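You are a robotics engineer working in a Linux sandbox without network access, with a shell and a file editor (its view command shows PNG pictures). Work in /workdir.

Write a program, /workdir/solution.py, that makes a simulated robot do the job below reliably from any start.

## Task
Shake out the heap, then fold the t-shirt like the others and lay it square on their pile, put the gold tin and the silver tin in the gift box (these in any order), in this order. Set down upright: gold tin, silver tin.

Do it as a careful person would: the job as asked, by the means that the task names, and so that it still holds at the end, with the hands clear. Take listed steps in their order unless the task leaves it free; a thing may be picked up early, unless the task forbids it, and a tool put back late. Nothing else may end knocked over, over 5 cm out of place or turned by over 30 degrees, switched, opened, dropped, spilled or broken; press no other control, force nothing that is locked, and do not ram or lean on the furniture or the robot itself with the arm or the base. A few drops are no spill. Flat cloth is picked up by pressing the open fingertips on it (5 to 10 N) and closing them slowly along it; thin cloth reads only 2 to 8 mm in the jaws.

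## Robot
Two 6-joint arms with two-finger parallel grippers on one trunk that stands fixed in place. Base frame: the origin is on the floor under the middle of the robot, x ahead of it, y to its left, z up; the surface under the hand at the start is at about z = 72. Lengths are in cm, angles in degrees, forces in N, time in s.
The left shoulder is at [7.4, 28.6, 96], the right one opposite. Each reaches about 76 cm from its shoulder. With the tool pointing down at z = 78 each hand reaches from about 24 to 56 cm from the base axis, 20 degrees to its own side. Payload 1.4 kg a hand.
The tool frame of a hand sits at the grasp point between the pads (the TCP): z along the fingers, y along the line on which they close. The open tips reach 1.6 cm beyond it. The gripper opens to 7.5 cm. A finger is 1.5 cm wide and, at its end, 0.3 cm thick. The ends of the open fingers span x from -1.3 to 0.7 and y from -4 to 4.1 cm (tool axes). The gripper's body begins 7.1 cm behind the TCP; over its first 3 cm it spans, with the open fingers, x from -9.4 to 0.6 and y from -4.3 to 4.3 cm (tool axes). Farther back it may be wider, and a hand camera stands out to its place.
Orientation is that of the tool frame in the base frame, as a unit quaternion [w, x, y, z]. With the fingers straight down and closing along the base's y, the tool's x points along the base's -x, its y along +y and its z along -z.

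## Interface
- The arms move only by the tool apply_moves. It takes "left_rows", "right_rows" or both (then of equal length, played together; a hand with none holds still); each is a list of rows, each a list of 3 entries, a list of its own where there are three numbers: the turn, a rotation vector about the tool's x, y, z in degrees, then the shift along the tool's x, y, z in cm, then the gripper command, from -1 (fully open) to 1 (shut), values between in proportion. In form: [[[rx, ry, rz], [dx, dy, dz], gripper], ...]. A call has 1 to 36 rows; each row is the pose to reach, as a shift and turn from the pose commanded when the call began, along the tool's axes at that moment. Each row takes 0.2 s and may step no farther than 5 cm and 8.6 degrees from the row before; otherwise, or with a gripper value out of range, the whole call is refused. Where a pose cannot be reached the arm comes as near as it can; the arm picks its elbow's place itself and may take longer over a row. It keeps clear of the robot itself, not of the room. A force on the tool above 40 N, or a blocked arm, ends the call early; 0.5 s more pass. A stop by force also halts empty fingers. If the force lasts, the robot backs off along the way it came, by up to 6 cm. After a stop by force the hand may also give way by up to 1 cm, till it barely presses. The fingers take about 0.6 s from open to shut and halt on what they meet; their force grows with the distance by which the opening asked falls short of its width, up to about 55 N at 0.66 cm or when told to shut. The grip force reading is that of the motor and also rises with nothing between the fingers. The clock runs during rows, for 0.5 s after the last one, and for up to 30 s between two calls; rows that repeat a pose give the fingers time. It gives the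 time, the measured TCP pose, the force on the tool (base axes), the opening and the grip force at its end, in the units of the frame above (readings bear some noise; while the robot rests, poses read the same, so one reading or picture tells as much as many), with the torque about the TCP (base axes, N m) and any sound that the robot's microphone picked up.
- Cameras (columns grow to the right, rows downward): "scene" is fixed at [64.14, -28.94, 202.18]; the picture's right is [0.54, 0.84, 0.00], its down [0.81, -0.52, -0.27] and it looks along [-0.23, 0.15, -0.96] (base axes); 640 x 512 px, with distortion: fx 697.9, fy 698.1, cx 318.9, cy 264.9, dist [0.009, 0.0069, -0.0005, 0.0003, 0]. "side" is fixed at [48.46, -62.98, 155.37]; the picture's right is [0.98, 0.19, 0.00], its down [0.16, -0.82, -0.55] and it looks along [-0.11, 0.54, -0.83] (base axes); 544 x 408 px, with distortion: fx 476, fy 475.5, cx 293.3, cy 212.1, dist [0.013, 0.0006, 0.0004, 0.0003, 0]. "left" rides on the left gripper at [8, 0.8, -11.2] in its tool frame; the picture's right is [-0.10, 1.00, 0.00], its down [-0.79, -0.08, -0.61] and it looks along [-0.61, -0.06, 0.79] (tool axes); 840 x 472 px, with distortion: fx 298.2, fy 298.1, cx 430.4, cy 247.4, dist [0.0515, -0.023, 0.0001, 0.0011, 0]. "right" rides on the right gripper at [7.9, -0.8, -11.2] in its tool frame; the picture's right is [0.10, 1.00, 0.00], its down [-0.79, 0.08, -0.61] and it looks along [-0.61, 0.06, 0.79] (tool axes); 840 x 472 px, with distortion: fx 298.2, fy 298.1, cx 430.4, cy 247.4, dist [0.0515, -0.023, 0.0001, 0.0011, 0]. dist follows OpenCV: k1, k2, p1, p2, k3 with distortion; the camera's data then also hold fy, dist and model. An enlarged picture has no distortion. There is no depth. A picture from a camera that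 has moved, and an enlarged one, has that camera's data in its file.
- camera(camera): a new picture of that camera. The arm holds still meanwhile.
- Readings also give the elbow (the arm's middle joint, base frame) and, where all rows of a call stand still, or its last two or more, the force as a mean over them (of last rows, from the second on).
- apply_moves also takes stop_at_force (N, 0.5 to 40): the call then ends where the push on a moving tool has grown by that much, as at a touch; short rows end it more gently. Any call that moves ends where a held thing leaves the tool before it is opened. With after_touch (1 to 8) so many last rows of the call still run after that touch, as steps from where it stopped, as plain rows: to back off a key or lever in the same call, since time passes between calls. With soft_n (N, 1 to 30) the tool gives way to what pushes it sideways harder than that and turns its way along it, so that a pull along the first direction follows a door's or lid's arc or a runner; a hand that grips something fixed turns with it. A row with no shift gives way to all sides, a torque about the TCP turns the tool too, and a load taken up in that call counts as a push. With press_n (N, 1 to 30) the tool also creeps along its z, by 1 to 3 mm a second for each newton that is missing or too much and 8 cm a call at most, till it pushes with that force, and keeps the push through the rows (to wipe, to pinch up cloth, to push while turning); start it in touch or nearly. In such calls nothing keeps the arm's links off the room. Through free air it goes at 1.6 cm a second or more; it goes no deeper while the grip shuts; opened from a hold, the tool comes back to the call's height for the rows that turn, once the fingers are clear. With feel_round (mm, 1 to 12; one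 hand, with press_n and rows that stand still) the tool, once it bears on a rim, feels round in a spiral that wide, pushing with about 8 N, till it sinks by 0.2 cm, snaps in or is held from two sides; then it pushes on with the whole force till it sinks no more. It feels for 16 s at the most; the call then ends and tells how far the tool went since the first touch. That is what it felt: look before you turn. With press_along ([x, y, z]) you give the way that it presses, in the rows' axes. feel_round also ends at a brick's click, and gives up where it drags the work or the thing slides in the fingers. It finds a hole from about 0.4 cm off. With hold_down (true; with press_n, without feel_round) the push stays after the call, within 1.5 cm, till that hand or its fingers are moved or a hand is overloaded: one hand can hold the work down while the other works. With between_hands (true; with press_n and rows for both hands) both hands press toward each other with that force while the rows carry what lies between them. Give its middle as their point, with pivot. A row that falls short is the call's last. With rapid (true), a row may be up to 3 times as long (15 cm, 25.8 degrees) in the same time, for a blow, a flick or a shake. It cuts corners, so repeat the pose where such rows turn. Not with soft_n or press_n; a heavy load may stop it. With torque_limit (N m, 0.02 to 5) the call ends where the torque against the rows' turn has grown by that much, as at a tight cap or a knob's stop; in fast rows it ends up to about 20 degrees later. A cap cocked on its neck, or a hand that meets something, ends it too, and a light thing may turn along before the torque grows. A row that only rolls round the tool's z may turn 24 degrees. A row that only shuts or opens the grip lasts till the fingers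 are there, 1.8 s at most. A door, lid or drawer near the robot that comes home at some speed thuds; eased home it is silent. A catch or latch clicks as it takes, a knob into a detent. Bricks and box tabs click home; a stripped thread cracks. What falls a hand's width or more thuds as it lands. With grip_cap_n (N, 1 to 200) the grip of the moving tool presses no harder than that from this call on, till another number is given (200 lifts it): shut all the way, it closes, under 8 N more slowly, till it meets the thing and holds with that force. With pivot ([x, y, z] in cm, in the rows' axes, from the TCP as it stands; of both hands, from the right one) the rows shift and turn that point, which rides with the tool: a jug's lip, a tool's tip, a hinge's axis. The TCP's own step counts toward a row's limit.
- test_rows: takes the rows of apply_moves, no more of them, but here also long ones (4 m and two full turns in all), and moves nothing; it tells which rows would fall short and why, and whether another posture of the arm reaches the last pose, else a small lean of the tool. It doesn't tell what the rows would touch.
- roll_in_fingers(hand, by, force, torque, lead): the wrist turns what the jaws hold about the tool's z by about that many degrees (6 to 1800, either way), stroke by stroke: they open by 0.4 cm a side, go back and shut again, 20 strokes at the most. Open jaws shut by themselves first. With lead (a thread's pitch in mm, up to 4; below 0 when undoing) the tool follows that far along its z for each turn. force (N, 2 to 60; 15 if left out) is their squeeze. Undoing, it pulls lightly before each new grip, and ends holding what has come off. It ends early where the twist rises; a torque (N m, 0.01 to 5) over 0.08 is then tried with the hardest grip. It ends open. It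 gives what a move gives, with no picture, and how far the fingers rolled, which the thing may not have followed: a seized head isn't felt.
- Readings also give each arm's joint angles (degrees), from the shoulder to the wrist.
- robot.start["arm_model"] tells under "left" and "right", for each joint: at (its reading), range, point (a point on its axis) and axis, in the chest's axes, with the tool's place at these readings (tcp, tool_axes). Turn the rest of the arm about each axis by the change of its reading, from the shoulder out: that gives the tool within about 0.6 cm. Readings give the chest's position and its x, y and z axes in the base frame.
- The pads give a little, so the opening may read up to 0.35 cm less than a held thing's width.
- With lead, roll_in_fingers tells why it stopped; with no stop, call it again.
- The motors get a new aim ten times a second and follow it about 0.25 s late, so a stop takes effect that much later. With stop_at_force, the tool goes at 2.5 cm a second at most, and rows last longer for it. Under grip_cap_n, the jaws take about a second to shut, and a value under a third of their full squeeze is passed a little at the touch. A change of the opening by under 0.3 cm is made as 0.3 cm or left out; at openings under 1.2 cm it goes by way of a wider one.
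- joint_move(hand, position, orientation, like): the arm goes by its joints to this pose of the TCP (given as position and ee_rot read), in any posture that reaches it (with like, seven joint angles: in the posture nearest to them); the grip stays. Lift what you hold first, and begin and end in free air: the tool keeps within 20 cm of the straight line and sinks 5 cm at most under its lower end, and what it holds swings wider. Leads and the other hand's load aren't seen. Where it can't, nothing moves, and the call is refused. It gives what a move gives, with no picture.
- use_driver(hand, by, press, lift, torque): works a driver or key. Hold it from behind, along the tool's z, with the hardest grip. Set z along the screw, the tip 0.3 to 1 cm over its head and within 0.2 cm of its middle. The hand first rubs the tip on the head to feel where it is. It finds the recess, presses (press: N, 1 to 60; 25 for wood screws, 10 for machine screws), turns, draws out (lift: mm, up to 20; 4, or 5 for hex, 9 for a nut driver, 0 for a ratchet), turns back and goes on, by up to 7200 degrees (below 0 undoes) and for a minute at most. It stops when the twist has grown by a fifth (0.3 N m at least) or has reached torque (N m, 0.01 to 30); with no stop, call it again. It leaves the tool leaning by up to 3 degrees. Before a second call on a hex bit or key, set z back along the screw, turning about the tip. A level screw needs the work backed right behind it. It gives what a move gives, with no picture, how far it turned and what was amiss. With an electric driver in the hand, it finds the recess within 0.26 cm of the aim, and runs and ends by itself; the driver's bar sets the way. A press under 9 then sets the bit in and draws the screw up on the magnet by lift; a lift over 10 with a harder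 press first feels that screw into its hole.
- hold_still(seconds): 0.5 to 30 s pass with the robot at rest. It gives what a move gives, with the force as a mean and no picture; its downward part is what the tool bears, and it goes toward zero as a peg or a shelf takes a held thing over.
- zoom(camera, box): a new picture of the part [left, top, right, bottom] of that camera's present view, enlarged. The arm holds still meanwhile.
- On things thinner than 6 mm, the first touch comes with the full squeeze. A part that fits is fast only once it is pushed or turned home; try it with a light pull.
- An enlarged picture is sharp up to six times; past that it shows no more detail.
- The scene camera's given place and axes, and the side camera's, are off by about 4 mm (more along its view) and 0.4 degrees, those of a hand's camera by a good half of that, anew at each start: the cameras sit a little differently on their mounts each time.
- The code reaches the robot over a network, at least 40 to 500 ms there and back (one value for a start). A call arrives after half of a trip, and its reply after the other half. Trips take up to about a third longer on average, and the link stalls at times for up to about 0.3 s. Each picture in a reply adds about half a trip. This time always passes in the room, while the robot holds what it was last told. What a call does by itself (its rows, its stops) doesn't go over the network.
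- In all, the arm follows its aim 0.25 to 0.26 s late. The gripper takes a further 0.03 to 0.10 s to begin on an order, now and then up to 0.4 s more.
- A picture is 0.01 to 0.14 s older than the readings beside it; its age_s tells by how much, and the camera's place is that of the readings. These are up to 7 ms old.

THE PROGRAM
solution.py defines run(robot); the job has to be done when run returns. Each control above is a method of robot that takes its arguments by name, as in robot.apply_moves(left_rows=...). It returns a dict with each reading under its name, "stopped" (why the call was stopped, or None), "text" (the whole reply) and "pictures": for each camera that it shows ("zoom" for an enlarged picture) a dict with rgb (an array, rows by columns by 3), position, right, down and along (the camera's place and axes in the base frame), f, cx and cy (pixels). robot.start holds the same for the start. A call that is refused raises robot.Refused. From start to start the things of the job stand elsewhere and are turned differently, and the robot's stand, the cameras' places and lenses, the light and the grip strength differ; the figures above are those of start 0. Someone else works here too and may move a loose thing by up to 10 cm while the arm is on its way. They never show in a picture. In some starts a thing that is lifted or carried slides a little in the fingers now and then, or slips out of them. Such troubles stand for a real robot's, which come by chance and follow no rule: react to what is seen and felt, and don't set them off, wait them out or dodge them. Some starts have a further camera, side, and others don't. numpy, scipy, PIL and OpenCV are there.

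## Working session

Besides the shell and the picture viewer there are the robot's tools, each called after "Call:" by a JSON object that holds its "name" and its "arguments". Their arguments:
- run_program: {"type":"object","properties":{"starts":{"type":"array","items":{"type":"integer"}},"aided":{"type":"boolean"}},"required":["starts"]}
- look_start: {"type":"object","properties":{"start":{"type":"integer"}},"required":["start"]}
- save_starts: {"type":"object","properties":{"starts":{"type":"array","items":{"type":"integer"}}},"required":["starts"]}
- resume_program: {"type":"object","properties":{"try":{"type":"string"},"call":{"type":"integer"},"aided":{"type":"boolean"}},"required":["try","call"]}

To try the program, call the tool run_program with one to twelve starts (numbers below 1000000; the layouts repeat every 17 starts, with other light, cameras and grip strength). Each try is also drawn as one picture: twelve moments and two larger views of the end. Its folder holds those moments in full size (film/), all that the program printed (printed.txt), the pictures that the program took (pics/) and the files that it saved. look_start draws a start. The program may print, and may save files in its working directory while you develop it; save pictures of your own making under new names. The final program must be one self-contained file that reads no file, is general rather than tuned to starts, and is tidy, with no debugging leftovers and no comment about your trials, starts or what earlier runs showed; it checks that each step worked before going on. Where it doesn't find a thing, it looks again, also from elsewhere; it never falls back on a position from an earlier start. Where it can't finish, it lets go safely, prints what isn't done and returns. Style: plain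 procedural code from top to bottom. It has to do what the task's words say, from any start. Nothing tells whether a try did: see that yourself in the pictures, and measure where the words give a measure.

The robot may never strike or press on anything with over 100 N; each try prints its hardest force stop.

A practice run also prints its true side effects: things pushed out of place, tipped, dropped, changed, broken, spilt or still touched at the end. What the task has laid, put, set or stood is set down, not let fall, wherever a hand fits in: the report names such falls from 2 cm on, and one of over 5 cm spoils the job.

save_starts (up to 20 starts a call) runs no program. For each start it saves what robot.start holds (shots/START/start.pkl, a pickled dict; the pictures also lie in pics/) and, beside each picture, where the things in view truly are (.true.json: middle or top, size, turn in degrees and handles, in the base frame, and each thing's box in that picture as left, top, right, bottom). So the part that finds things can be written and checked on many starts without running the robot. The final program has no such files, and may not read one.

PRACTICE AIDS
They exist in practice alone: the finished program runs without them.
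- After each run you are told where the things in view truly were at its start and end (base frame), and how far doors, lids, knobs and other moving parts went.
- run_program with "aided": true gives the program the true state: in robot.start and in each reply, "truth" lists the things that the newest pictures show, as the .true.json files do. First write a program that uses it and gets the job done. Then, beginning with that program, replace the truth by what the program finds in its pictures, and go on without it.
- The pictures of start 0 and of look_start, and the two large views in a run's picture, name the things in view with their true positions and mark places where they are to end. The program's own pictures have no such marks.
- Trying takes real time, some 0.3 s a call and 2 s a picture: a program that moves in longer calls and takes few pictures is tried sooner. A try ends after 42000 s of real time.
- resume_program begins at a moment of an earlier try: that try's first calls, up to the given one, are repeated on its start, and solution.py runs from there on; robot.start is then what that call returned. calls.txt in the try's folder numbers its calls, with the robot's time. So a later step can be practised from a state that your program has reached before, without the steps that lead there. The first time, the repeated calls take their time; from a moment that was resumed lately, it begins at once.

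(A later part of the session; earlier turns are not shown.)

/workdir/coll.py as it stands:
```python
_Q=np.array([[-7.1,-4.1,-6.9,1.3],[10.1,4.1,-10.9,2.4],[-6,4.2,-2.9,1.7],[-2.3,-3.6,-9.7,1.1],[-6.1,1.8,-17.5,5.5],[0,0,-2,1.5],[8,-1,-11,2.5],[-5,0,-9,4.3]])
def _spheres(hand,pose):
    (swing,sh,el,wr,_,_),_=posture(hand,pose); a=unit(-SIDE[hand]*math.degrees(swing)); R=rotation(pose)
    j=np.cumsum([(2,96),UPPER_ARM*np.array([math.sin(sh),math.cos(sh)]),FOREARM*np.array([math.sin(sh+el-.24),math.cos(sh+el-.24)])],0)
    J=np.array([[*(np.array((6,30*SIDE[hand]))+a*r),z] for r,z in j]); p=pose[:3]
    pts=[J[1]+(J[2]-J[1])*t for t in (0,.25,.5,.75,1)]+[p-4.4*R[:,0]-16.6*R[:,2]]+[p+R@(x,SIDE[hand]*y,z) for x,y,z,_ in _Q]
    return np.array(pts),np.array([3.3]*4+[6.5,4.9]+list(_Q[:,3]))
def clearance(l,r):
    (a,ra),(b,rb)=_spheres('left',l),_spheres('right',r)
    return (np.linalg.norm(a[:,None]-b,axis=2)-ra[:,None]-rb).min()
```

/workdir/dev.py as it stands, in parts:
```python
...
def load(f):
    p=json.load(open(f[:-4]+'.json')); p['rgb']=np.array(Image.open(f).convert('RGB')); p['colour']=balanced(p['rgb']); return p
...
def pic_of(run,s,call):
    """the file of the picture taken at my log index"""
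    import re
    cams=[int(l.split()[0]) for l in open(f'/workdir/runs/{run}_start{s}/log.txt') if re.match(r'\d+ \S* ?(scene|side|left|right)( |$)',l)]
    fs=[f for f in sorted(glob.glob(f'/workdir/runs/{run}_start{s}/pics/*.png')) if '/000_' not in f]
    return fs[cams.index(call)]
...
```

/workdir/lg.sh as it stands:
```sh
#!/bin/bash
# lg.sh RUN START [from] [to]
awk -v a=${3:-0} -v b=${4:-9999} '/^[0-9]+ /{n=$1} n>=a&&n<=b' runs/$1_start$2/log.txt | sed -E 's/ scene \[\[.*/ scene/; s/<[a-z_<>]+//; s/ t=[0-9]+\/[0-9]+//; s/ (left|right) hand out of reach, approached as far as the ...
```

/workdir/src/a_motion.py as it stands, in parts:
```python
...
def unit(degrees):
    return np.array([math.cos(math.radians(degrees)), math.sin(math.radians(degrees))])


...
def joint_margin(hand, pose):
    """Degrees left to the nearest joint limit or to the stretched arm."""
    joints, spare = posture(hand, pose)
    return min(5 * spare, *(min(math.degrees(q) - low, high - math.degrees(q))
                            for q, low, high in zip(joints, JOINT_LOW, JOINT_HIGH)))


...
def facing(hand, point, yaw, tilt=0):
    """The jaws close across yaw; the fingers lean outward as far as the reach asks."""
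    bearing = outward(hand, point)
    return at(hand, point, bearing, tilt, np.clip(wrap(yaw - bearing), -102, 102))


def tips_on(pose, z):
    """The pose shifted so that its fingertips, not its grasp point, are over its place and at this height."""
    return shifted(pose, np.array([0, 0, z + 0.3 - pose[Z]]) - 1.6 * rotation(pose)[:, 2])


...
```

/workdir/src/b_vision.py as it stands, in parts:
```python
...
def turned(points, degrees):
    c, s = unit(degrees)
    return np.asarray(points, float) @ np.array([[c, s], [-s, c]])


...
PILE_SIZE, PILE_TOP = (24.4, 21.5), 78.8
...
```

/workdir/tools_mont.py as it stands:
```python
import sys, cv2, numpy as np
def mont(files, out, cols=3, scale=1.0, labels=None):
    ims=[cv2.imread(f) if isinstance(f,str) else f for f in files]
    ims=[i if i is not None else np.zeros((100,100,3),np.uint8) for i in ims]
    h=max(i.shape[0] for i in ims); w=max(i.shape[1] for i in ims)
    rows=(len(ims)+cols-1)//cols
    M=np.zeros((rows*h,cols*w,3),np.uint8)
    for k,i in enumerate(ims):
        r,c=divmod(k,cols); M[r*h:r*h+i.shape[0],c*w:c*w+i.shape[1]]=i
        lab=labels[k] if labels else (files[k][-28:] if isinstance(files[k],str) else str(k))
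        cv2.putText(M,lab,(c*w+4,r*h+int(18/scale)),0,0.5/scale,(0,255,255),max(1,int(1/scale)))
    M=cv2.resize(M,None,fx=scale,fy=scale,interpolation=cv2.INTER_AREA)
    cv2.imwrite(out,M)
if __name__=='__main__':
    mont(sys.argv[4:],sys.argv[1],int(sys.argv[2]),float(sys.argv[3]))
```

```bash
cd /workdir && ls runs/038_start11 | head -80; ls runs/038_start11/pics | tail -30; ls runs/038_start11/film; cat pm.py; W=260 ./lg.sh 038 9 198 230
```

```text
calls.txt
d_009_survey.pkl
d_026_shirt.pkl
d_032_shirt.pkl
d_042_shirt.pkl
d_053_shirt.pkl
d_067_shirt.pkl
d_082_shirt.pkl
d_097_shirt.pkl
d_115_shirt.pkl
d_122_shirt.pkl
d_134_shirt.pkl
d_154_shirt.pkl
d_210_shirt.pkl
film
film.png
log.txt
pics
printed.txt
solution.py
v_009_survey.png
v_026_shirt.png
v_032_shirt.png
v_042_shirt.png
v_053_shirt.png
v_067_shirt.png
v_082_shirt.png
v_097_shirt.png
v_115_shirt.png
v_122_shirt.png
v_134_shirt.png
v_154_shirt.png
v_156_board.png
v_159_board.png
v_161_board.png
v_165_board.png
v_168_board.png
v_170_board.png
v_174_board.png
v_177_board.png
v_179_board.png
v_183_board.png
v_186_board.png
v_188_board.png
v_192_board.png
v_195_board.png
v_197_board.png
v_201_board.png
v_203_board.png
v_205_board.png
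v_206_board.png
v_208_board.png
v_210_shirt.png
209_right.json
209_right.png
212_right.json
212_right.png
216_right.json
216_right.png
219_right.json
219_right.png
221_right.json
221_right.png
226_right.json
226_right.png
229_right.json
229_right.png
231_right.json
231_right.png
235_right.json
235_right.png
237_scene.json
237_scene.png
239_left.json
239_left.png
242_right.json
242_right.png
244_scene.json
244_scene.png
246_right.json
246_right.png
250_left.json
250_left.png
00_0s.png
01_24s.png
02_40s.png
03_71s.png
04_107s.png
05_134s.png
06_176s.png
07_214s.png
08_272s.png
09_368s.png
10_407s.png
11_456s.png
import sys,glob
from tools_mont import mont
fs=sorted(glob.glob(f'runs/{sys.argv[1]}_start*/pics/*.png'))
if len(sys.argv)>4: fs=eval('fs['+sys.argv[4]+']')
mont(fs,'tmp/m.png',int(sys.argv[2]),float(sys.argv[3]),[f.split('/')[-1][:-4] for f in fs]); print(len(fs))
198 slide_board r 34.7,-21.7,88.0,16,0,0 e0.2,0.1,0.6 1° F-1,-1,-0 w7.51
199 slide_board right
board [[44.6, -33.0], -64.2] [[44.5, -33.2], -63.7] 7.63
200 park r 22.0,-54.0,100.0,-56,8,0 e-0.3,-0.1,-0.4 1° F0,2,0 w7.51
201 lay_on_pile scene
board [[44.5, -33.2], -63.7] [[43.8, -34.0], -64.2] 2.37
202 pile_for l 32.5,-26.6,83.3,-65,44,-3 e0.5,-0.2,1.3 1° F0,-0,0 w7.51
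203 pile_for left
board [[43.8, -34.0], -64.2] [[39.2, -27.8], -65.7] 6.18
204 park l 26.0,42.0,100.0,31,6,0 e-0.9,-0.0,-1.1 1° F-0,-1,-0 w7.51
board [[44.5, -33.2], -63.7] [[43.8, -34.0], -64.2] 2.37
205 pile_for r 39.7,-44.3,83.7,-23,0,-45 e0.6,-0.1,0.8 1° F-0,-0,2 w7.51
206 pile_for right
board [[43.8, -34.0], -64.2] [[44.0, -34.5], -63.2] 1.92
207 park r 22.0,-54.0,100.0,-56,8,0 e-0.3,0.4,-1.4 1° F0,-0,-1 w7.51
pile [[43.8, -33.0], -68.0, 0.48] {'left': [39.4, -26.5], 'right': [44.2, -33.6]}
208 see_shirt scene
209 see_shirt side
packet [34.7, -5.6] -150.73 22.56 [32.2, 6.9]
210 pinch r 38.3,-12.6,78.9,-61,0,0 e0.6,-0.2,1.7 1° F0,1,1 w7.51
211 measure_misfit right
misfit right [38.3, -12.6] [0.2, 0.8] 29.62
212 pinch r 38.5,-11.9,76.4,-61,0,0 e0.1,0.0,0.0 2° F0,-1,2 w4.99
213 pinch r 38.5,-11.9,76.4,-61,0,0 e-0.8,0.1,-1.3 1° F-0,-1,-1 w0.61
214 pinch l 29.3,4.1,78.6,-61,38,0 e0.6,0.0,0.5 1° F-0,-0,0 w7.51
215 measure_misfit left
misfit left [29.8, 3.3] [-1.0, -1.2] 53.13
216 pinch l 28.3,2.9,76.1,-61,38,0 e-0.2,-0.0,-0.0 0° F-0,-0,0 w4.99
217 pinch l 28.3,2.9,76.1,-61,38,0 e-0.0,0.1,-0.7 0° F1,-1,-1 w0.41
218 carry l 34.3,3.0,115.4,-44,50,-26 e-0.5,-0.2,-0.2 1° F-1,1,-2 w0.41 | r 43.8,-11.9,115.1,26,34,-96 e-0.5,-0.2,0.4 0° F0,-1,-2 w0.46
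219 carry l 28.9,-17.8,118.6,-64,66,-4 e1.3,-1.0,0.6 3° F2,-6,-1 w0.38 | r 40.3,-43.5,119.1,-21,42,-47 e-1.4,3.5,-0.8 9° F-3,6,-1 w0.46
220 carry l 44.5,-12.0,100.1,-47,44,-21 e-14.2,-4.5,14.3 21° F-1,-0,1 w0.00 | r 56.4,-37.4,100.3,-8,26,-60 e-12.4,-8.8,15.1 13° F-0,0,-1 w0.46
    TEXT stopped in row 4 (left hand): the held thing left the tool; the commanded pose is now the measured one stopped in row 4 (left hand): the held thing left the tool; the commanded pose is now the measured one
```

```bash
cd /workdir && ls runs/038_start11/pics/*.png | sed 's/.*\///' | tr '\n' ' '; echo; ls runs/038_start9/pics/*.png | sed 's/.*\///' | tr '\n' ' '; echo; ls runs/038_start3/pics/*.png | sed 's/.*\///' | tr '\n' ' '; cat tools_mont.py
```

```text
000_left.png 000_right.png 000_scene.png 000_side.png 002_scene.png 003_scene.png 004_scene.png 005_side.png 007_left.png 009_left.png 013_right.png 015_right.png 019_left.png 030_scene.png 031_scene.png 040_scene.png 044_right.png 053_scene.png 055_left.png 067_scene.png 074_right.png 083_scene.png 084_side.png 090_left.png 101_scene.png 102_side.png 108_right.png 119_scene.png 120_side.png 125_left.png 132_right.png 139_scene.png 140_side.png 148_scene.png 150_left.png 151_right.png 162_scene.png 164_left.png 169_right.png 177_side.png 180_side.png 185_scene.png 187_right.png 190_right.png 192_right.png 196_right.png 200_right.png 202_right.png 206_right.png 209_right.png 212_right.png 216_right.png 219_right.png 221_right.png 226_right.png 229_right.png 231_right.png 235_right.png 237_scene.png 239_left.png 242_right.png 244_scene.png 246_right.png 250_left.png 
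000_left.png 000_right.png 000_scene.png 000_side.png 002_scene.png 003_scene.png 004_scene.png 005_side.png 007_left.png 009_left.png 013_right.png 015_right.png 019_left.png 030_scene.png 032_left.png 035_scene.png 036_side.png 044_scene.png 045_side.png 050_right.png 058_scene.png 059_side.png 061_left.png 074_scene.png 075_side.png 082_left.png 093_scene.png 094_side.png 100_right.png 113_scene.png 114_side.png 119_left.png 126_right.png 133_scene.png 134_side.png 142_scene.png 143_side.png 145_left.png 146_right.png 157_scene.png 158_side.png 160_left.png 165_right.png 173_side.png 176_side.png 180_scene.png 181_side.png 183_right.png 186_right.png 188_right.png 193_right.png 196_right.png 198_right.png 202_right.png 205_right.png 207_right.png 211_right.png 215_right.png 217_right.png 221_right.png 224_right.png 226_right.png 231_right.png 233_scene.png 235_left.png 238_right.png 240_scene.png 241_side.png 243_right.png 247_left.png 
000_left.png 000_right.png 000_scene.png 000_side.png 002_scene.png 003_scene.png 004_scene.png 005_side.png 007_left.png 009_left.png 013_right.png 015_right.png 019_left.png 030_scene.png 032_left.png 035_scene.png 036_side.png 044_scene.png 045_side.png 050_right.png 058_scene.png 059_side.png 061_left.png 073_scene.png 074_side.png 081_right.png 093_scene.png 094_side.png 099_left.png 107_right.png 114_scene.png 115_side.png 123_scene.png 124_side.png 126_left.png 127_right.png 138_scene.png 139_side.png 141_left.png 146_right.png 154_side.png 158_side.png 162_scene.png 163_side.png 165_right.png 168_right.png 170_right.png 175_right.png 178_right.png 180_right.png 185_right.png 188_right.png 190_right.png 195_right.png 198_right.png 200_right.png 203_right.png 206_right.png 209_right.png 212_right.png 215_right.png 217_right.png 220_right.png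 224_right.png 226_right.png 229_right.png 232_right.png 234_right.png 237_right.png 241_right.png 243_right.png 246_right.png 249_right.png 251_right.png import sys, cv2, numpy as np
def mont(files, out, cols=3, scale=1.0, labels=None):
    ims=[cv2.imread(f) if isinstance(f,str) else f for f in files]
    ims=[i if i is not None else np.zeros((100,100,3),np.uint8) for i in ims]
    h=max(i.shape[0] for i in ims); w=max(i.shape[1] for i in ims)
    rows=(len(ims)+cols-1)//cols
    M=np.zeros((rows*h,cols*w,3),np.uint8)
    for k,i in enumerate(ims):
        r,c=divmod(k,cols); M[r*h:r*h+i.shape[0],c*w:c*w+i.shape[1]]=i
        lab=labels[k] if labels else (files[k][-28:] if isinstance(files[k],str) else str(k))
        cv2.putText(M,lab,(c*w+4,r*h+int(18/scale)),0,0.5/scale,(0,255,255),max(1,int(1/scale)))
    M=cv2.resize(M,None,fx=scale,fy=scale,interpolation=cv2.INTER_AREA)
    cv2.imwrite(out,M)
if __name__=='__main__':
    mont(sys.argv[4:],sys.argv[1],int(sys.argv[2]),float(sys.argv[3]))
```

```bash
cd /workdir && python3 - <<'E'
import cv2, json, numpy as np
from tools_mont import mont
def crop(run, name, c, half=110):
    im=cv2.imread(f'runs/{run}/pics/{name}.png'); j=json.load(open(f'runs/{run}/pics/{name}.json'))
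    o=np.array(c)-j['position']; d=o@j['along']; f=j.get('f',j.get('fx'))
    u=int(j['cx']+f*(o@j['right'])/d); v=int(j['cy']+f*(o@j['down'])/d); h=int(f*24/d)
    im=cv2.copyMakeBorder(im,300,300,300,300,cv2.BORDER_CONSTANT)
    return cv2.resize(im[v+300-h:v+300+h,u+300-h:u+300+h],(400,400),interpolation=cv2.INTER_CUBIC)
ims=[];labs=[]
for run,names,c in (('038_start11',['162_scene','177_side','180_side','185_scene'],(49,-7,76)),('038_start9',['157_scene','173_side','176_side','181_side'],(46,-2,76)),('038_start3',['138_scene','154_side','158_side','163_side'],(46,-2,76))):
    for n in names: ims.append(crop(run,n,c)); labs.append(run[-3:]+' '+n)
mont(ims,'tmp/m.png',4,1.0,labs)
E
```

```text
(no output)
```

View /workdir/tmp/m.png

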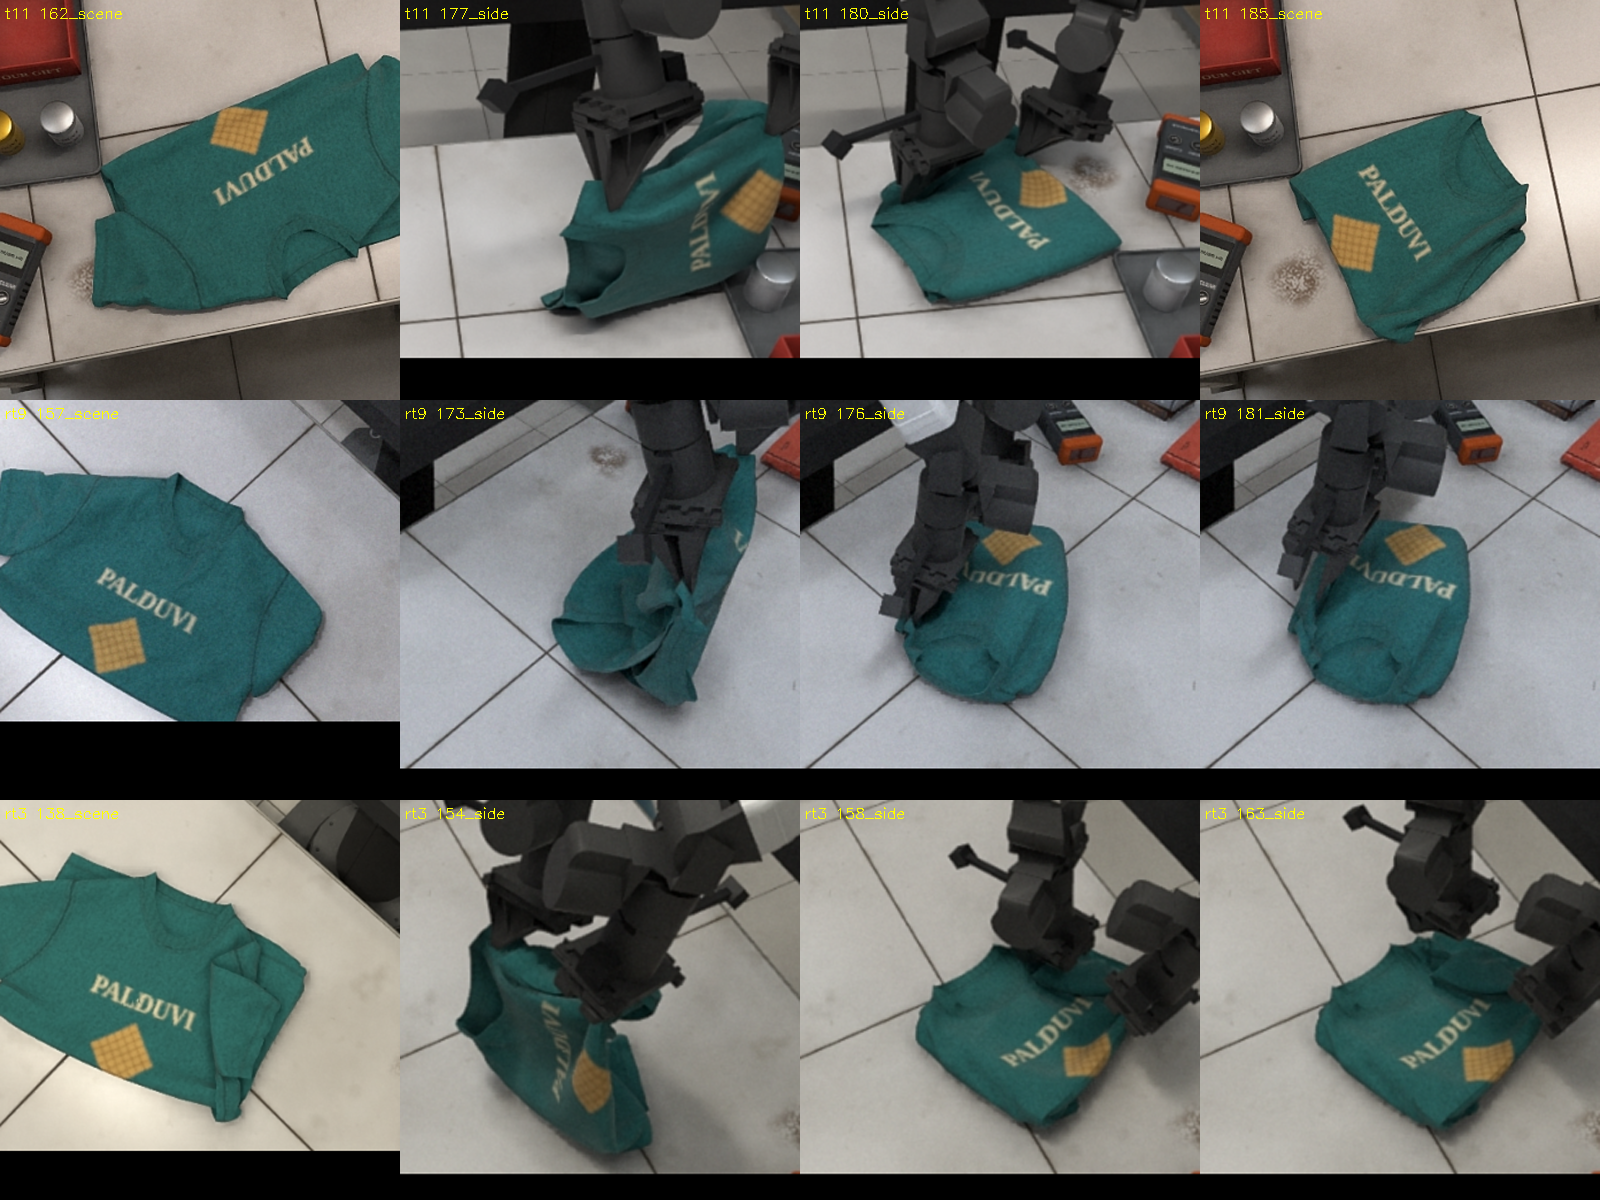

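```bash
cd /workdir && W=300 ./lg.sh 038 9 148 153; W=300 ./lg.sh 038 3 130 137; grep -n -B3 -A2 "force" runs/038_start8/log.txt | grep -v "^--" | cut -c1-260 | head -20; cat dv.py; cat dev.py
```

```text
148 fold_sides side
149 fold_sides l 31.0,6.0,74.9,-44,26,64 e-0.0,-0.0,0.0 1° F-1,1,1 w2.49 | r 40.0,-10.0,75.2,31,0,79 e-0.3,-0.2,-0.2 1° F0,1,-1 w2.55
150 fold_sides l 29.7,7.2,78.5,-44,26,64 e0.4,-0.6,-2.5 1° F1,-0,-0 w2.49 | r 39.7,-10.2,79.0,31,0,79 e-0.8,-0.5,-2.0 1° F-1,-0,-1 w2.55
    TEXT  (row 2: the arm would meet the robot's body; short by 0.8 cm and 0.0 degrees)
151 park l 26.0,42.0,100.0,31,6,0 e4.1,-35.4,-24.0 27° F0,-0,-0 w2.49 | r 22.0,-54.0,100.0,-56,8,0 e17.3,43.6,-19.1 167° F1,0,-2 w2.55
    TEXT  (row 1: the arm would meet the robot's body; short by 3.9 cm and 0.0 degrees)
152 see_shirt scene
153 see_shirt side
130 carry l 31.0,6.1,75.2,-44,26,64 e1.2,0.2,0.6 1° F-1,0,1 w0.48 | r 39.5,-9.0,75.4,32,0,78 e0.8,0.1,-0.5 0° F2,0,-0 w0.61
131 carry l 31.0,6.1,74.9,-44,26,64 e-0.2,-0.1,0.0 1° F0,-1,-0 w0.48 | r 39.5,-9.0,75.1,32,0,78 e-0.2,-0.1,-0.2 1° F2,0,-0 w0.61
132 fold_sides side
133 fold_sides l 30.9,6.0,74.9,-44,26,64 e-0.3,0.1,-0.1 1° F0,-0,0 w2.47 | r 39.3,-9.1,74.9,32,0,78 e-0.1,-0.1,-0.0 1° F1,1,-0 w2.52
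134 fold_sides l 29.3,7.3,78.4,-44,26,64 e0.6,-0.7,-2.8 0° F-0,-0,-1 w2.47 | r 39.2,-9.2,78.9,32,0,78 e-0.3,-0.2,-1.8 1° F2,-0,0 w2.52
    TEXT  (row 2: the arm would meet the robot's body; short by 1.0 cm and 0.0 degrees)
135 park l 26.0,42.0,100.0,31,6,0 e3.9,-35.4,-24.2 27° F1,-0,0 w2.47 | r 22.0,-54.0,100.0,-56,8,0 e17.2,44.7,-19.0 167° F-0,-1,-0 w2.52
    TEXT  (row 1: the arm would meet the robot's body; short by 3.9 cm and 0.0 degrees)
136 see_shirt scene
137 see_shirt side
139-board [[45.0, -39.2], -61.17] [[51.0, -33.8], -49.67] 4.29
140-TRUE [['shirt 2', [45.0, -39.8], -149.0], ['shirt 1', [45.6, -39.9], -148.0], ['shirt 0', [44.8, -39.7], -151.0], ['t board', [44.9, -39.6], -151.0]]
141-90 drag_board<slide_board t=162/336 r 36.1,-26.9,73.5,-11,34,40 e1.3,0.1,1.1 4° F-1,0,0 w0.00
142:    TEXT stopped in row 5 (right hand): the force on the tool passed its limit at 40 N (the readings are from after the stopped in row 5 (right hand): the force on the tool passed its limit at 40 N (the readings are from after the stop); the commanded pose
143-91 depth_seen<drag_board right
144-board [[45.0, -39.2], -61.17] [[39.0, -42.2], -61.67] 1.74
"""dv.py RUN cols scale start:call ... [box] -> montage of dumps"""
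import sys,glob,cv2,numpy as np
run,cols,sc=sys.argv[1],int(sys.argv[2]),float(sys.argv[3]); box=(22,72,-48,22); ims=[]
for a in sys.argv[4:]:
    if a.startswith('box'): box=eval(a[3:]); continue
    s,cs=a.split(':')
    for c in cs.split(','):
        fs=sorted(glob.glob(f'runs/{run}_start{s}/v_*_shirt.png')+glob.glob(f'runs/{run}_start{s}/v_*_laid.png'))
        num=lambda f:int(f.split('v_')[1][:3])
        if '-' in c: lo,hi=map(int,c.split('-')); fs=[f for f in fs if lo<=num(f)<=hi]
        else: fs=[min(fs,key=lambda f:abs(num(f)-int(c)))]
        for f in fs:
            im=cv2.imread(f)[(95-box[1])*4:(95-box[0])*4,(45-box[3])*4:(45-box[2])*4]
            im=cv2.resize(im,None,fx=sc,fy=sc,interpolation=cv2.INTER_AREA if sc<1 else cv2.INTER_CUBIC)
            cv2.putText(im,f'{s}:{num(f)}',(2,12),0,0.45,(0,0,255),1); ims.append(im)
while len(ims)%cols: ims.append(ims[0]*0)
cv2.imwrite('tmp/m.png',np.vstack([np.hstack(ims[i:i+cols]) for i in range(0,len(ims),cols)]))
import os,json,glob,sys,pickle
import numpy as np, cv2
from PIL import Image
for _f in sorted(glob.glob('/workdir/src/[a-e]_*.py')): exec(open(_f).read())
def log(*a): LOGS.append(a)
LOGS=[]
def dump(*a,**k): pass
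def load(f):
    p=json.load(open(f[:-4]+'.json')); p['rgb']=np.array(Image.open(f).convert('RGB')); p['colour']=balanced(p['rgb']); return p
def truth(n,cam='*'):
    t=sum([(lambda j: j if isinstance(j,list) else j['things'])(json.load(open(f))) for f in glob.glob(f'/workdir/shots/{n}/pics/000_{cam}.true.json')],[])
    return {x['name']:x for x in t if 'centre' in x}
SHOTS=sorted(int(d) for d in os.listdir('/workdir/shots'))
def fine(p,z,box,k=12):
    X_,Y_=np.meshgrid(np.arange(box[1],box[0],-1/k),np.arange(box[3],box[2],-1/k),indexing='ij')
    px=project(p,np.dstack([X_,Y_,np.full_like(X_,z)]))
    im=cv2.remap(p['rgb'],np.nan_to_num(px,nan=-99).astype(np.float32),None,cv2.INTER_CUBIC)[:,:,::-1].copy()
    for x in range(int(np.ceil(box[0]/5))*5,box[1],5):
        r=int((box[1]-x)*k); im[min(r,len(im)-1),::4]=(0,0,255); cv2.putText(im,str(x),(0,r),0,0.4,(0,0,255))
    for y in range(int(np.ceil(box[2]/5))*5,box[3],5):
        c=min(int((box[3]-y)*k),im.shape[1]-1); im[::4,c]=(0,0,255); cv2.putText(im,str(y),(c,10),0,0.4,(0,0,255))
    return im
def corners_of(c,a,size): return turned(np.array([(1,1),(1,-1),(-1,-1),(-1,1)])*np.array(size)/2,a)+c
def show(view,lines=(),masks=(),box=(20,80,-60,25),text='',points=()):
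    im=np.clip(np.nan_to_num(view)*215,0,255).astype(np.uint8)[:,:,::-1].copy()
    px=lambda p:(int((p[1]+110)*PIXELS),int((p[0]+40)*PIXELS))
    for m,c in zip(masks,((0,255,255),(255,0,255),(0,128,255))):
        cv2.drawContours(im,cv2.findContours(m.astype(np.uint8),cv2.RETR_LIST,cv2.CHAIN_APPROX_NONE)[0],-1,c,1)
    for P in lines: cv2.polylines(im,[np.array([px(p) for p in P])],True,(0,0,255),1)
    for p in points:
        if p is not None: cv2.circle(im,px(p),3,(0,0,255),-1)
    a,b=px((box[0],box[2])),px((box[1],box[3]))
    im=im[a[1]:b[1],a[0]:b[0]][::-1,::-1].copy()
    cv2.putText(im,text,(2,12),0,0.42,(255,0,0),1); return im
def tile(ims,cols,out='/workdir/tmp/m.png',scale=1):
    h=max(i.shape[0] for i in ims); w=max(i.shape[1] for i in ims)
    ims=[cv2.copyMakeBorder(i,0,h-i.shape[0],0,w-i.shape[1],0) for i in ims]
    while len(ims)%cols: ims.append(np.zeros_like(ims[0]))
    im=np.vstack([np.hstack(ims[i:i+cols]) for i in range(0,len(ims),cols)])
    cv2.imwrite(out,cv2.resize(im,None,fx=scale,fy=scale,interpolation=cv2.INTER_AREA))
exec(open('/workdir/coll.py').read())
def load_hand(f,hand='right',opening=7.5):
    """a hand picture with the gripper blanked (pose rebuilt from the camera's)"""
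    p=load(f); s=SIDE[hand]
    C=np.array([[-0.10*s,1,0],[-0.79,-0.08*s,-0.61],[-0.61,-0.06*s,0.79]]).T
    W=np.array([p['right'],p['down'],p['along']]).T
    R=Rotation.from_matrix(W@np.linalg.inv(C)); q=R.as_quat()
    reading[hand+'_ee_rot']=[q[3],*q[:3]]; reading[hand+'_position']=(np.array(p['position'])-R.apply([8,0.8*s,-11.2])).tolist(); reading[hand+'_grip_width']=opening
    blank_gripper(p,hand); take_measured_pose(hand); return p
def pic_of(run,s,call):
    """the file of the picture taken at my log index"""
    import re
    cams=[int(l.split()[0]) for l in open(f'/workdir/runs/{run}_start{s}/log.txt') if re.match(r'\d+ \S* ?(scene|side|left|right)( |$)',l)]
    fs=[f for f in sorted(glob.glob(f'/workdir/runs/{run}_start{s}/pics/*.png')) if '/000_' not in f]
    return fs[cams.index(call)]
def state_of(run,s,call):
    f=max(x for x in glob.glob(f'/workdir/runs/{run}_start{s}/d_*.pkl') if int(x.split('d_')[-1][:3])<=call)
    d=pickle.load(open(f,'rb')); v=np.full((*MAP_X.shape,3),np.nan,np.float32); v[200:540,140:620]=d['view']
    place.update(d['place']); aimed.update(d['aimed']); reading.update(d['reading'])
    zone=(MAP_X>place['edge']-1)&(depth_in(MAP,*place['pile'][:2],BOARD_SIZE)<-1)
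    return v,patches((cloth_colour(v)|badge(v))&zone,60)[0],d['truth']
```

```bash
cd /workdir && grep -h -A1 "depth_seen" runs/038_start{8,12,28}/log.txt | grep ^board | awk '{print}' | head -70 | python3 -c "
import sys,re,numpy as np
for l in sys.stdin:
    v=list(map(float,re.findall(r'-?\d+\.?\d*',l))); u=lambda a:np.array([np.cos(np.radians(a)),np.sin(np.radians(a))])
    h0=np.array(v[:2])-13.8*u(v[2]); h1=np.array(v[3:5])-13.8*u(v[5])
    print('%.0f d%.1f a%.0f q%.1f'%(v[2],(h1-h0)@u(v[5]),v[5]-v[2],v[6]),end=' | ')
"; python3 - <<'E'
exec(open('/workdir/dev.py').read())
from tools_mont import mont
fs=[pic_of('038',8,89),pic_of('038',8,91),pic_of('038',11,195),pic_of('038',11,197),pic_of('038',11,205),pic_of('038',9,203)]
mont(fs,'/workdir/tmp/m.png',2,0.8)
E
```

```text
-2 d-0.1 a-7 q6.4 | -2 d-0.2 a2 q4.7 | -21 d-0.1 a0 q6.8 | -21 d-0.6 a-6 q7.2 | -41 d-0.2 a0 q6.3 | -41 d1.7 a-28 q5.2 | -42 d-0.3 a1 q6.0 | -42 d-0.4 a0 q5.1 | -53 d-0.1 a-0 q5.7 | -53 d-1.9 a17 q4.5 | -61 d-0.5 a12 q4.3 | -61 d-0.2 a-0 q1.7 | -68 d-0.7 a10 q5.7 | -68 d-0.1 a0 q1.8 | -58 d0.0 a0 q5.4 | -58 d-1.2 a16 q7.0 | -40 d0.3 a0 q7.1 | -40 d-0.8 a-5 q8.2 | -22 d-0.4 a0 q7.1 | -22 d-0.9 a-5 q7.0 | -17 d-0.8 a-4 q7.8 | -17 d-1.2 a-12 q7.2 | -16 d-0.8 a-2 q7.4 | -16 d-1.2 a-11 q6.3 | -16 d-0.8 a-0 q7.3 | -16 d-1.4 a-11 q6.9 | -16 d-0.7 a-4 q7.8 | -16 d-1.1 a-12 q6.4 | -16 d-0.5 a0 q7.5 | -16 d-1.0 a-11 q6.7 | -16 d-0.7 a-4 q8.0 | -16 d-0.9 a-11 q5.8 | -16 d-0.8 a-4 q6.9 | -16 d-1.2 a-11 q7.4 | -16 d-0.7 a-3 q8.2 | -16 d-1.1 a-10 q6.9 | -16 d-0.7 a-4 q6.5 | -16 d-1.2 a-11 q6.9 | -16 d-0.8 a-2 q8.7 | -16 d-1.2 a-11 q7.0 | -16 d-0.8 a-5 q8.7 | -16 d-1.2 a-12 q7.1 | -22 d0.3 a-4 q5.2 | -22 d-0.2 a-12 q3.8 | -42 d-0.0 a-1 q5.7 | -42 d-0.0 a-2 q4.7 | -61 d-0.4 a0 q5.2 | -61 d-2.2 a18 q3.7 | -73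 d-0.4 a0 q5.2 | -73 d-0.4 a0 q2.2 | -73 d-0.4 a-0 q5.1 | -73 d-0.4 a-2 q2.2 | -70 d-1.3 a15 q3.4 | -70 d-0.4 a-1 q2.3 | -85 d-1.7 a13 q2.9 | -85 d-0.5 a-4 q1.4 | -85 d-1.5 a14 q3.3 | -85 d-0.6 a0 q1.7 | -78 d-1.4 a12 q4.2 | -78 d-0.5 a0 q2.3 | -62 d-0.2 a-2 q5.7 | -62 d-2.0 a18 q5.3 | -44 d0.3 a-1 q2.6 | -44 d-1.1 a-16 q7.6 | -30 d0.3 a0 q5.4 | -30 d-0.9 a-11 q6.3 | 17 d-0.9 a-8 q4.2 | 17 d-0.4 a1 q2.4 | -5 d2.4 a28 q2.6 | -5 d1.3 a9 q0.7 | 
```

View /workdir/tmp/m.png

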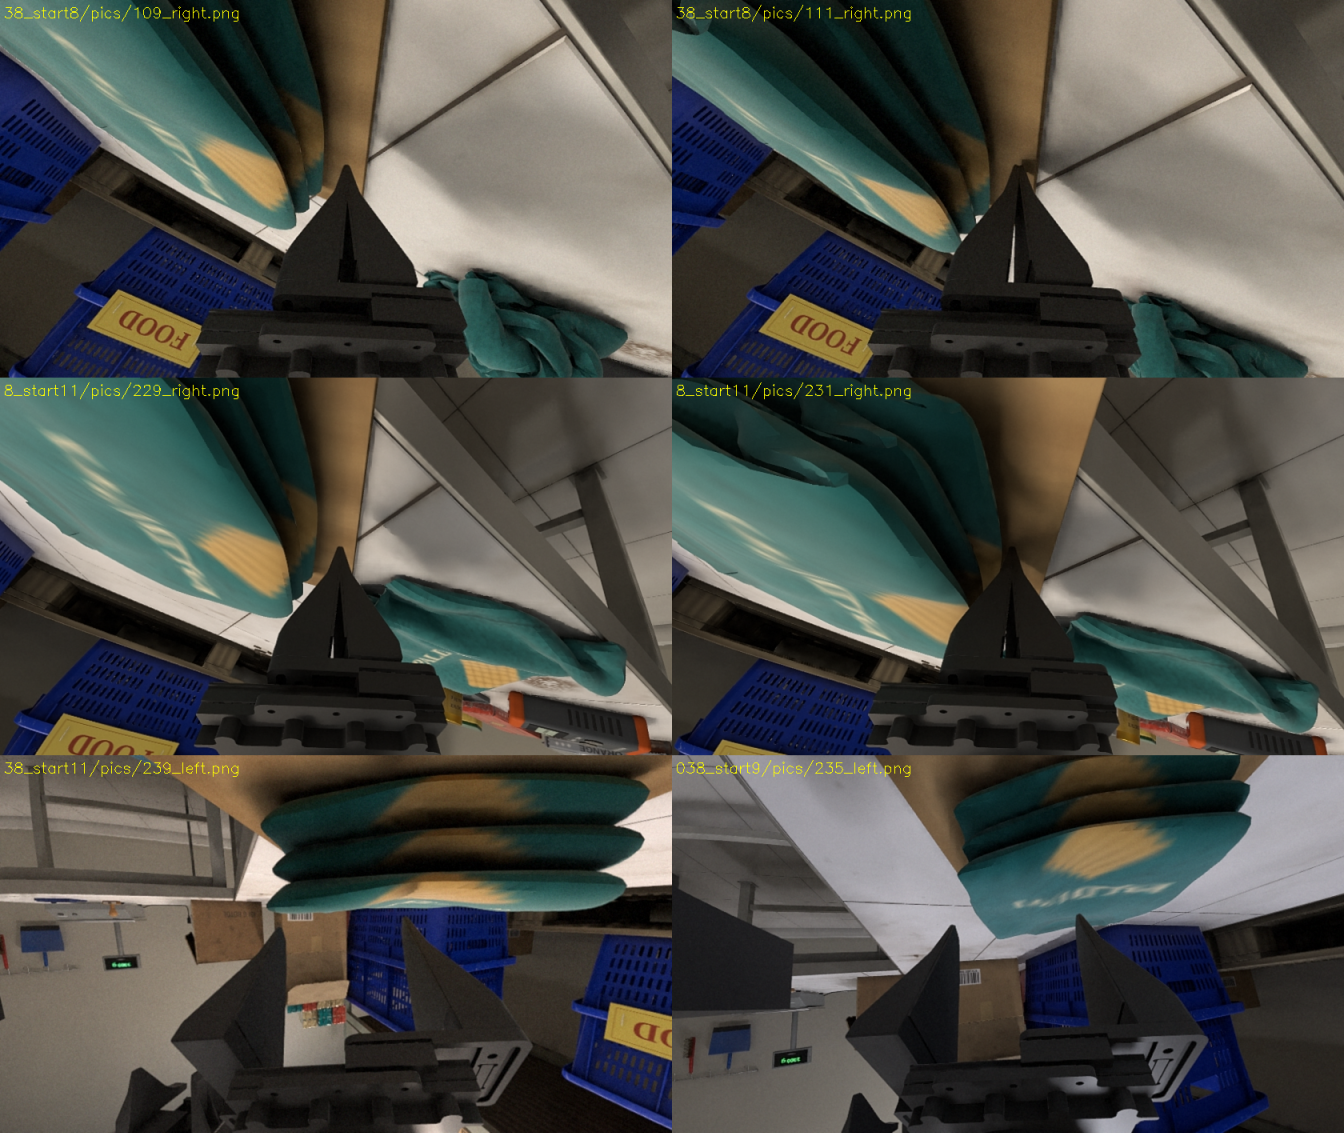

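```bash
cd /workdir && cat coll.py; cat dry.py | head -90; python3 - <<'E'
exec(open('/workdir/dev.py').read())
ims=[]
for run,s in (('038',11),('038',8),('038',12),('038',9),('038',1),('038',6),('038',5),('038',3)):
    fs=sorted(glob.glob(f'/workdir/runs/{run}_start{s}/d_*.pkl'))
    d=pickle.load(open(fs[1],'rb')); p=d['place']; th=p['things']
    print(s,'edge',round(p['edge'],1),'mid',round(p['middle'],1),'tray',np.round(p['tray'][0],1),p['tray'][1],'min y by x',[(x,round(float(th[(th[:,0]>=x)&(th[:,0]<x+6),1].min(initial=99)))) for x in range(22,70,6)])
E
```

```text
_Q=np.array([[-7.1,-4.1,-6.9,1.3],[10.1,4.1,-10.9,2.4],[-6,4.2,-2.9,1.7],[-2.3,-3.6,-9.7,1.1],[-6.1,1.8,-17.5,5.5],[0,0,-2,1.5],[8,-1,-11,2.5],[-5,0,-9,4.3]])
def _spheres(hand,pose):
    (swing,sh,el,wr,_,_),_=posture(hand,pose); a=unit(-SIDE[hand]*math.degrees(swing)); R=rotation(pose)
    j=np.cumsum([(2,96),UPPER_ARM*np.array([math.sin(sh),math.cos(sh)]),FOREARM*np.array([math.sin(sh+el-.24),math.cos(sh+el-.24)])],0)
    J=np.array([[*(np.array((6,30*SIDE[hand]))+a*r),z] for r,z in j]); p=pose[:3]
    pts=[J[1]+(J[2]-J[1])*t for t in (0,.25,.5,.75,1)]+[p-4.4*R[:,0]-16.6*R[:,2]]+[p+R@(x,SIDE[hand]*y,z) for x,y,z,_ in _Q]
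    return np.array(pts),np.array([3.3]*4+[6.5,4.9]+list(_Q[:,3]))
def clearance(l,r):
    (a,ra),(b,rb)=_spheres('left',l),_spheres('right',r)
    return (np.linalg.norm(a[:,None]-b,axis=2)-ra[:,None]-rb).min()
"""kinematic dry run of the cloth stages with made-up pictures"""
exec(open('/workdir/dev.py').read())
def which(p): return None
class Fake:
    t=0
    def apply_moves(s,rapid=False,**k):
        import sys
        f=sys._getframe(1); names=[]
        while f:
            if f.f_code.co_name not in('play','move','go','carry'): names.append('%s:%d'%(f.f_code.co_name,f.f_lineno))
            f=f.f_back
        s.name=names[0]; r={'stopped':None,'text':''}
        for h in HANDS:
            a=(np.zeros(3),Rotation.identity()); m=3 if rapid else 1
            for rv,d,g in k.get(h+'_rows',[]):
                b=(np.array(d),Rotation.from_rotvec(rv,degrees=True))
                assert np.linalg.norm(b[0]-a[0])<=5*m and np.degrees((a[1].inv()*b[1]).magnitude())<=8.6*m,(names,h)
                a=b
            q=Rotation.from_matrix(rotation(aimed[h])).as_quat()
            r[h+'_position']=aimed[h][:3].tolist(); r[h+'_ee_rot']=[q[3],*q[:3]]; r[h+'_grip_width']=max(.3,aimed[h][6]); r[h+'_ft_force']=[0,0,0]
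        s.t+=.2*len(next(v for n,v in k.items() if n.endswith('rows')))+.8
        return r
_play=play
def play(robot,rows,**o):
    n=len(next(iter(rows.values()))); full={h:rows.get(h,[aimed[h].copy()]*n) for h in HANDS}
    ok=_play(robot,rows,**o)
    c=[clearance(l,r) for l,r in zip(full['left'],full['right'])]; k=int(np.argmin(c))
    if c[k]<4: print(robot.name,'CLEAR %.1f'%c[k],full['left'][k].round(),full['right'][k].round())
    for h in rows:
        m=[joint_margin(h,p) for p in rows[h]]; k=int(np.argmin(m))
        if m[k]<1.5: print(robot.name,'REACH',h,'%.1f'%m[k],rows[h][k].round())
    return ok
HALF=[(0,0.9),(3.3,0.7),(5.1,0),(6,1.2),(14,4.6),(26,11.6),(21,20.9),(17.3,20.5),(17.3,24)]
def synth(collar,a,half=HALF,mark=True):
    P=np.array(half+[(-u,v) for u,v in half[::-1]]); P=turned(P[:,::-1],a)+collar
    m=cv2.fillPoly(np.zeros(MAP_X.shape,np.uint8),[np.int32((P-MAP[0,0])*PIXELS)[:,::-1]],1)>0
    v=np.where(m[...,None],(.15,.45,.45),1.).astype(np.float32)
    if mark: v[depth_in(MAP,collar+20*unit(a),a+45,(6,6))>0]=(.9,.7,.35)
    return v,m
queue=[]
def see_shirt(robot): return queue.pop(0)
def measure_misfit(*a,**k): return np.zeros(2)
def snap(*a): pass
def reset(edge,middle):
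    R=Fake(); place.update(edge=edge,middle=middle)
    for h in HANDS: aimed[h]=parked(h,7.5)
    reading.update(R.apply_moves(left_rows=[]))
    return R
if __name__=='__main__':
  for edge,m in((33.7,-17),(18.7,-10),(28.5,-13)):
    print('---',edge,m); R=reset(edge,m)
    box=lambda c,a,s:(lambda k:(np.where(k[...,None],(.15,.45,.45),1.),k))(depth_in(MAP,c,a,s)>0)
    queue[:]=[box((48,-38),0,(15,15)),box((44,m-3),0,(6,60))]
    take_heap(R); take_far_corners(R); queue[:]=[0]; spread(R,pull_taut(R),np.clip(edge+35,61,67),41)
    near=max(edge+7,31); carry(R,abreast((near-1,m),80,52),abreast((near,m),76,51))
    let_go(R,*HANDS); pinch(R,None,{h:on_table(h,np.array([57,m+15.5*SIDE[h]])) for h in HANDS})
    queue[:]=[0,box((46,m+7),-20,(27,24)),box((46,m+2),0,(24,24)),0]; up=lambda:carry(R,lifted(8,*HANDS),abreast((48,m),123,32.6)); up(); spread(R,32.6,61,49); swap_hands(R); up(); spread(R,32.6,61,49)
    open_out=lambda r:np.array([62,m])
    queue[:]=[synth(np.array([62,m]),180,mark=False),synth(np.array([60.5,m+5])-24*unit(20),20)]
    fold_on_table(R); print('t',R.t)
  print(LOGS[-4:])
  for edge,m,pile in((33.7,-17,(56.3,-74.2,13)),(18.7,-10,(38.8,-77.5,-20)),(28.5,-17,(46,-82,0)),(23,-10,(46,-60,-21))):
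    print('--- pile',edge,m); R=reset(edge,m); place['pile']=home=(np.array(pile[:2]),pile[2])
    find_board=lambda p,b,l=1:(l and print('  board',np.round(b[0]),round(b[1])),b)[1]; find_pile=lambda *a:None
    slide_board(R,(np.array([44,m-22]),-65),3); park(R,'right')
    queue[:]=[box((max(edge+16,44),m+10),20,(22,24))]
    lay_on_pile(R); slide_board(R,home,2); print('t',R.t)
11 edge 33.8 mid -17.0 tray [68.8 11.5] -2.5 min y by x [(22, 99), (28, 99), (34, 18), (40, 14), (46, 12), (52, 17), (58, 24), (64, 24)]
8 edge 26.5 mid -17.0 tray [68.8 10.5] -4.5 min y by x [(22, 99), (28, 18), (34, 15), (40, 12), (46, 24), (52, 24), (58, 24), (64, 34)]
12 edge 18.0 mid -10.5 tray [75.  28.5] -1.0 min y by x [(22, 20), (28, 18), (34, 19), (40, 28), (46, 29), (52, 40), (58, 39), (64, 40)]
9 edge 18.8 mid -10.0 tray [74.8 36.5] 4.5 min y by x [(22, 32), (28, 29), (34, 28), (40, 38), (46, 38), (52, 40), (58, 50), (64, 50)]
1 edge 23.8 mid -10.0 tray [72. 32.] -4.0 min y by x [(22, 30), (28, 26), (34, 24), (40, 26), (46, 35), (52, 35), (58, 46), (64, 44)]
6 edge 28.5 mid -13.2 tray [74.  22.2] -5.5 min y by x [(22, 99), (28, 30), (34, 26), (40, 24), (46, 28), (52, 36), (58, 36), (64, 47)]
5 edge 29.2 mid -10.0 tray [73.2 34.8] 1.5 min y by x [(22, 99), (28, 41), (34, 38), (40, 34), (46, 36), (52, 45), (58, 46), (64, 56)]
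3 edge 23.0 mid -10.0 tray [75. 35.] -1.5 min y by x [(22, 35), (28, 32), (34, 28), (40, 48), (46, 38), (52, 38), (58, 48), (64, 48)]
```

```bash
cd /workdir && python3 - <<'E'
exec(open('/workdir/dev.py').read())
for c,d in (((46,-33),-90),((44,-33),-80),((40,-33),-85),((40,-28),-85),((40,-24),-85),((42,-28),-80)):
    out=[]
    for o,up in ((-6.5,41),(10.5,22),(4,10),(-10.5,1.5)):
        P={}
        for h,al in (('left',2.5),('right',20)):
            s=np.array(c)+turned((al-12,o),d); z=PILE_TOP+up-(2.5 if up>5 else 0)
            if up<5: s=s+2.5*unit(d+90)
            P[h]=tips_on(facing(h,(*s,z+1),d,30 if h=='left' else 0),z)
        out.append('L t%d m%d R t%d m%d c%.0f'%(P['left'][4],joint_margin('left',P['left']),P['right'][4],joint_margin('right',P['right']),clearance(P['left'],P['right'])))
    print(c,d,' | '.join(out))
E
```

```text
(46, -33) -90 L t80 m22 R t40 m12 c4 | L t84 m21 R t24 m17 c6 | L t60 m21 R t0 m15 c5 | L t38 m17 R t0 m43 c2
(44, -33) -80 L t80 m23 R t42 m14 c6 | L t70 m21 R t22 m14 c5 | L t52 m19 R t0 m15 c5 | L t38 m17 R t0 m42 c3
(40, -33) -85 L t76 m23 R t42 m12 c6 | L t66 m21 R t14 m11 c5 | L t48 m19 R t0 m24 c4 | L t34 m19 R t0 m47 c2
(40, -28) -85 L t68 m22 R t42 m12 c5 | L t56 m19 R t14 m14 c4 | L t38 m18 R t0 m26 c2 | L t30 m33 R t0 m48 c1
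(40, -24) -85 L t62 m20 R t42 m12 c5 | L t50 m20 R t12 m11 c3 | L t30 m16 R t0 m27 c1 | L t30 m50 R t0 m46 c1
(42, -28) -80 L t70 m22 R t42 m13 c6 | L t58 m22 R t16 m13 c4 | L t40 m19 R t0 m22 c3 | L t30 m26 R t0 m46 c2
```

```bash
cd /workdir && python3 dv.py 038 6 0.95 1:86-108 5:98-120 6:86-105 6:186-208 3:95-116 9:111-132 11:115-134 14:86-95 14:181 1:196 5:203-211 2:109 2:160-164 'box(24,70,-46,20)'
```

```text
(no output)
```

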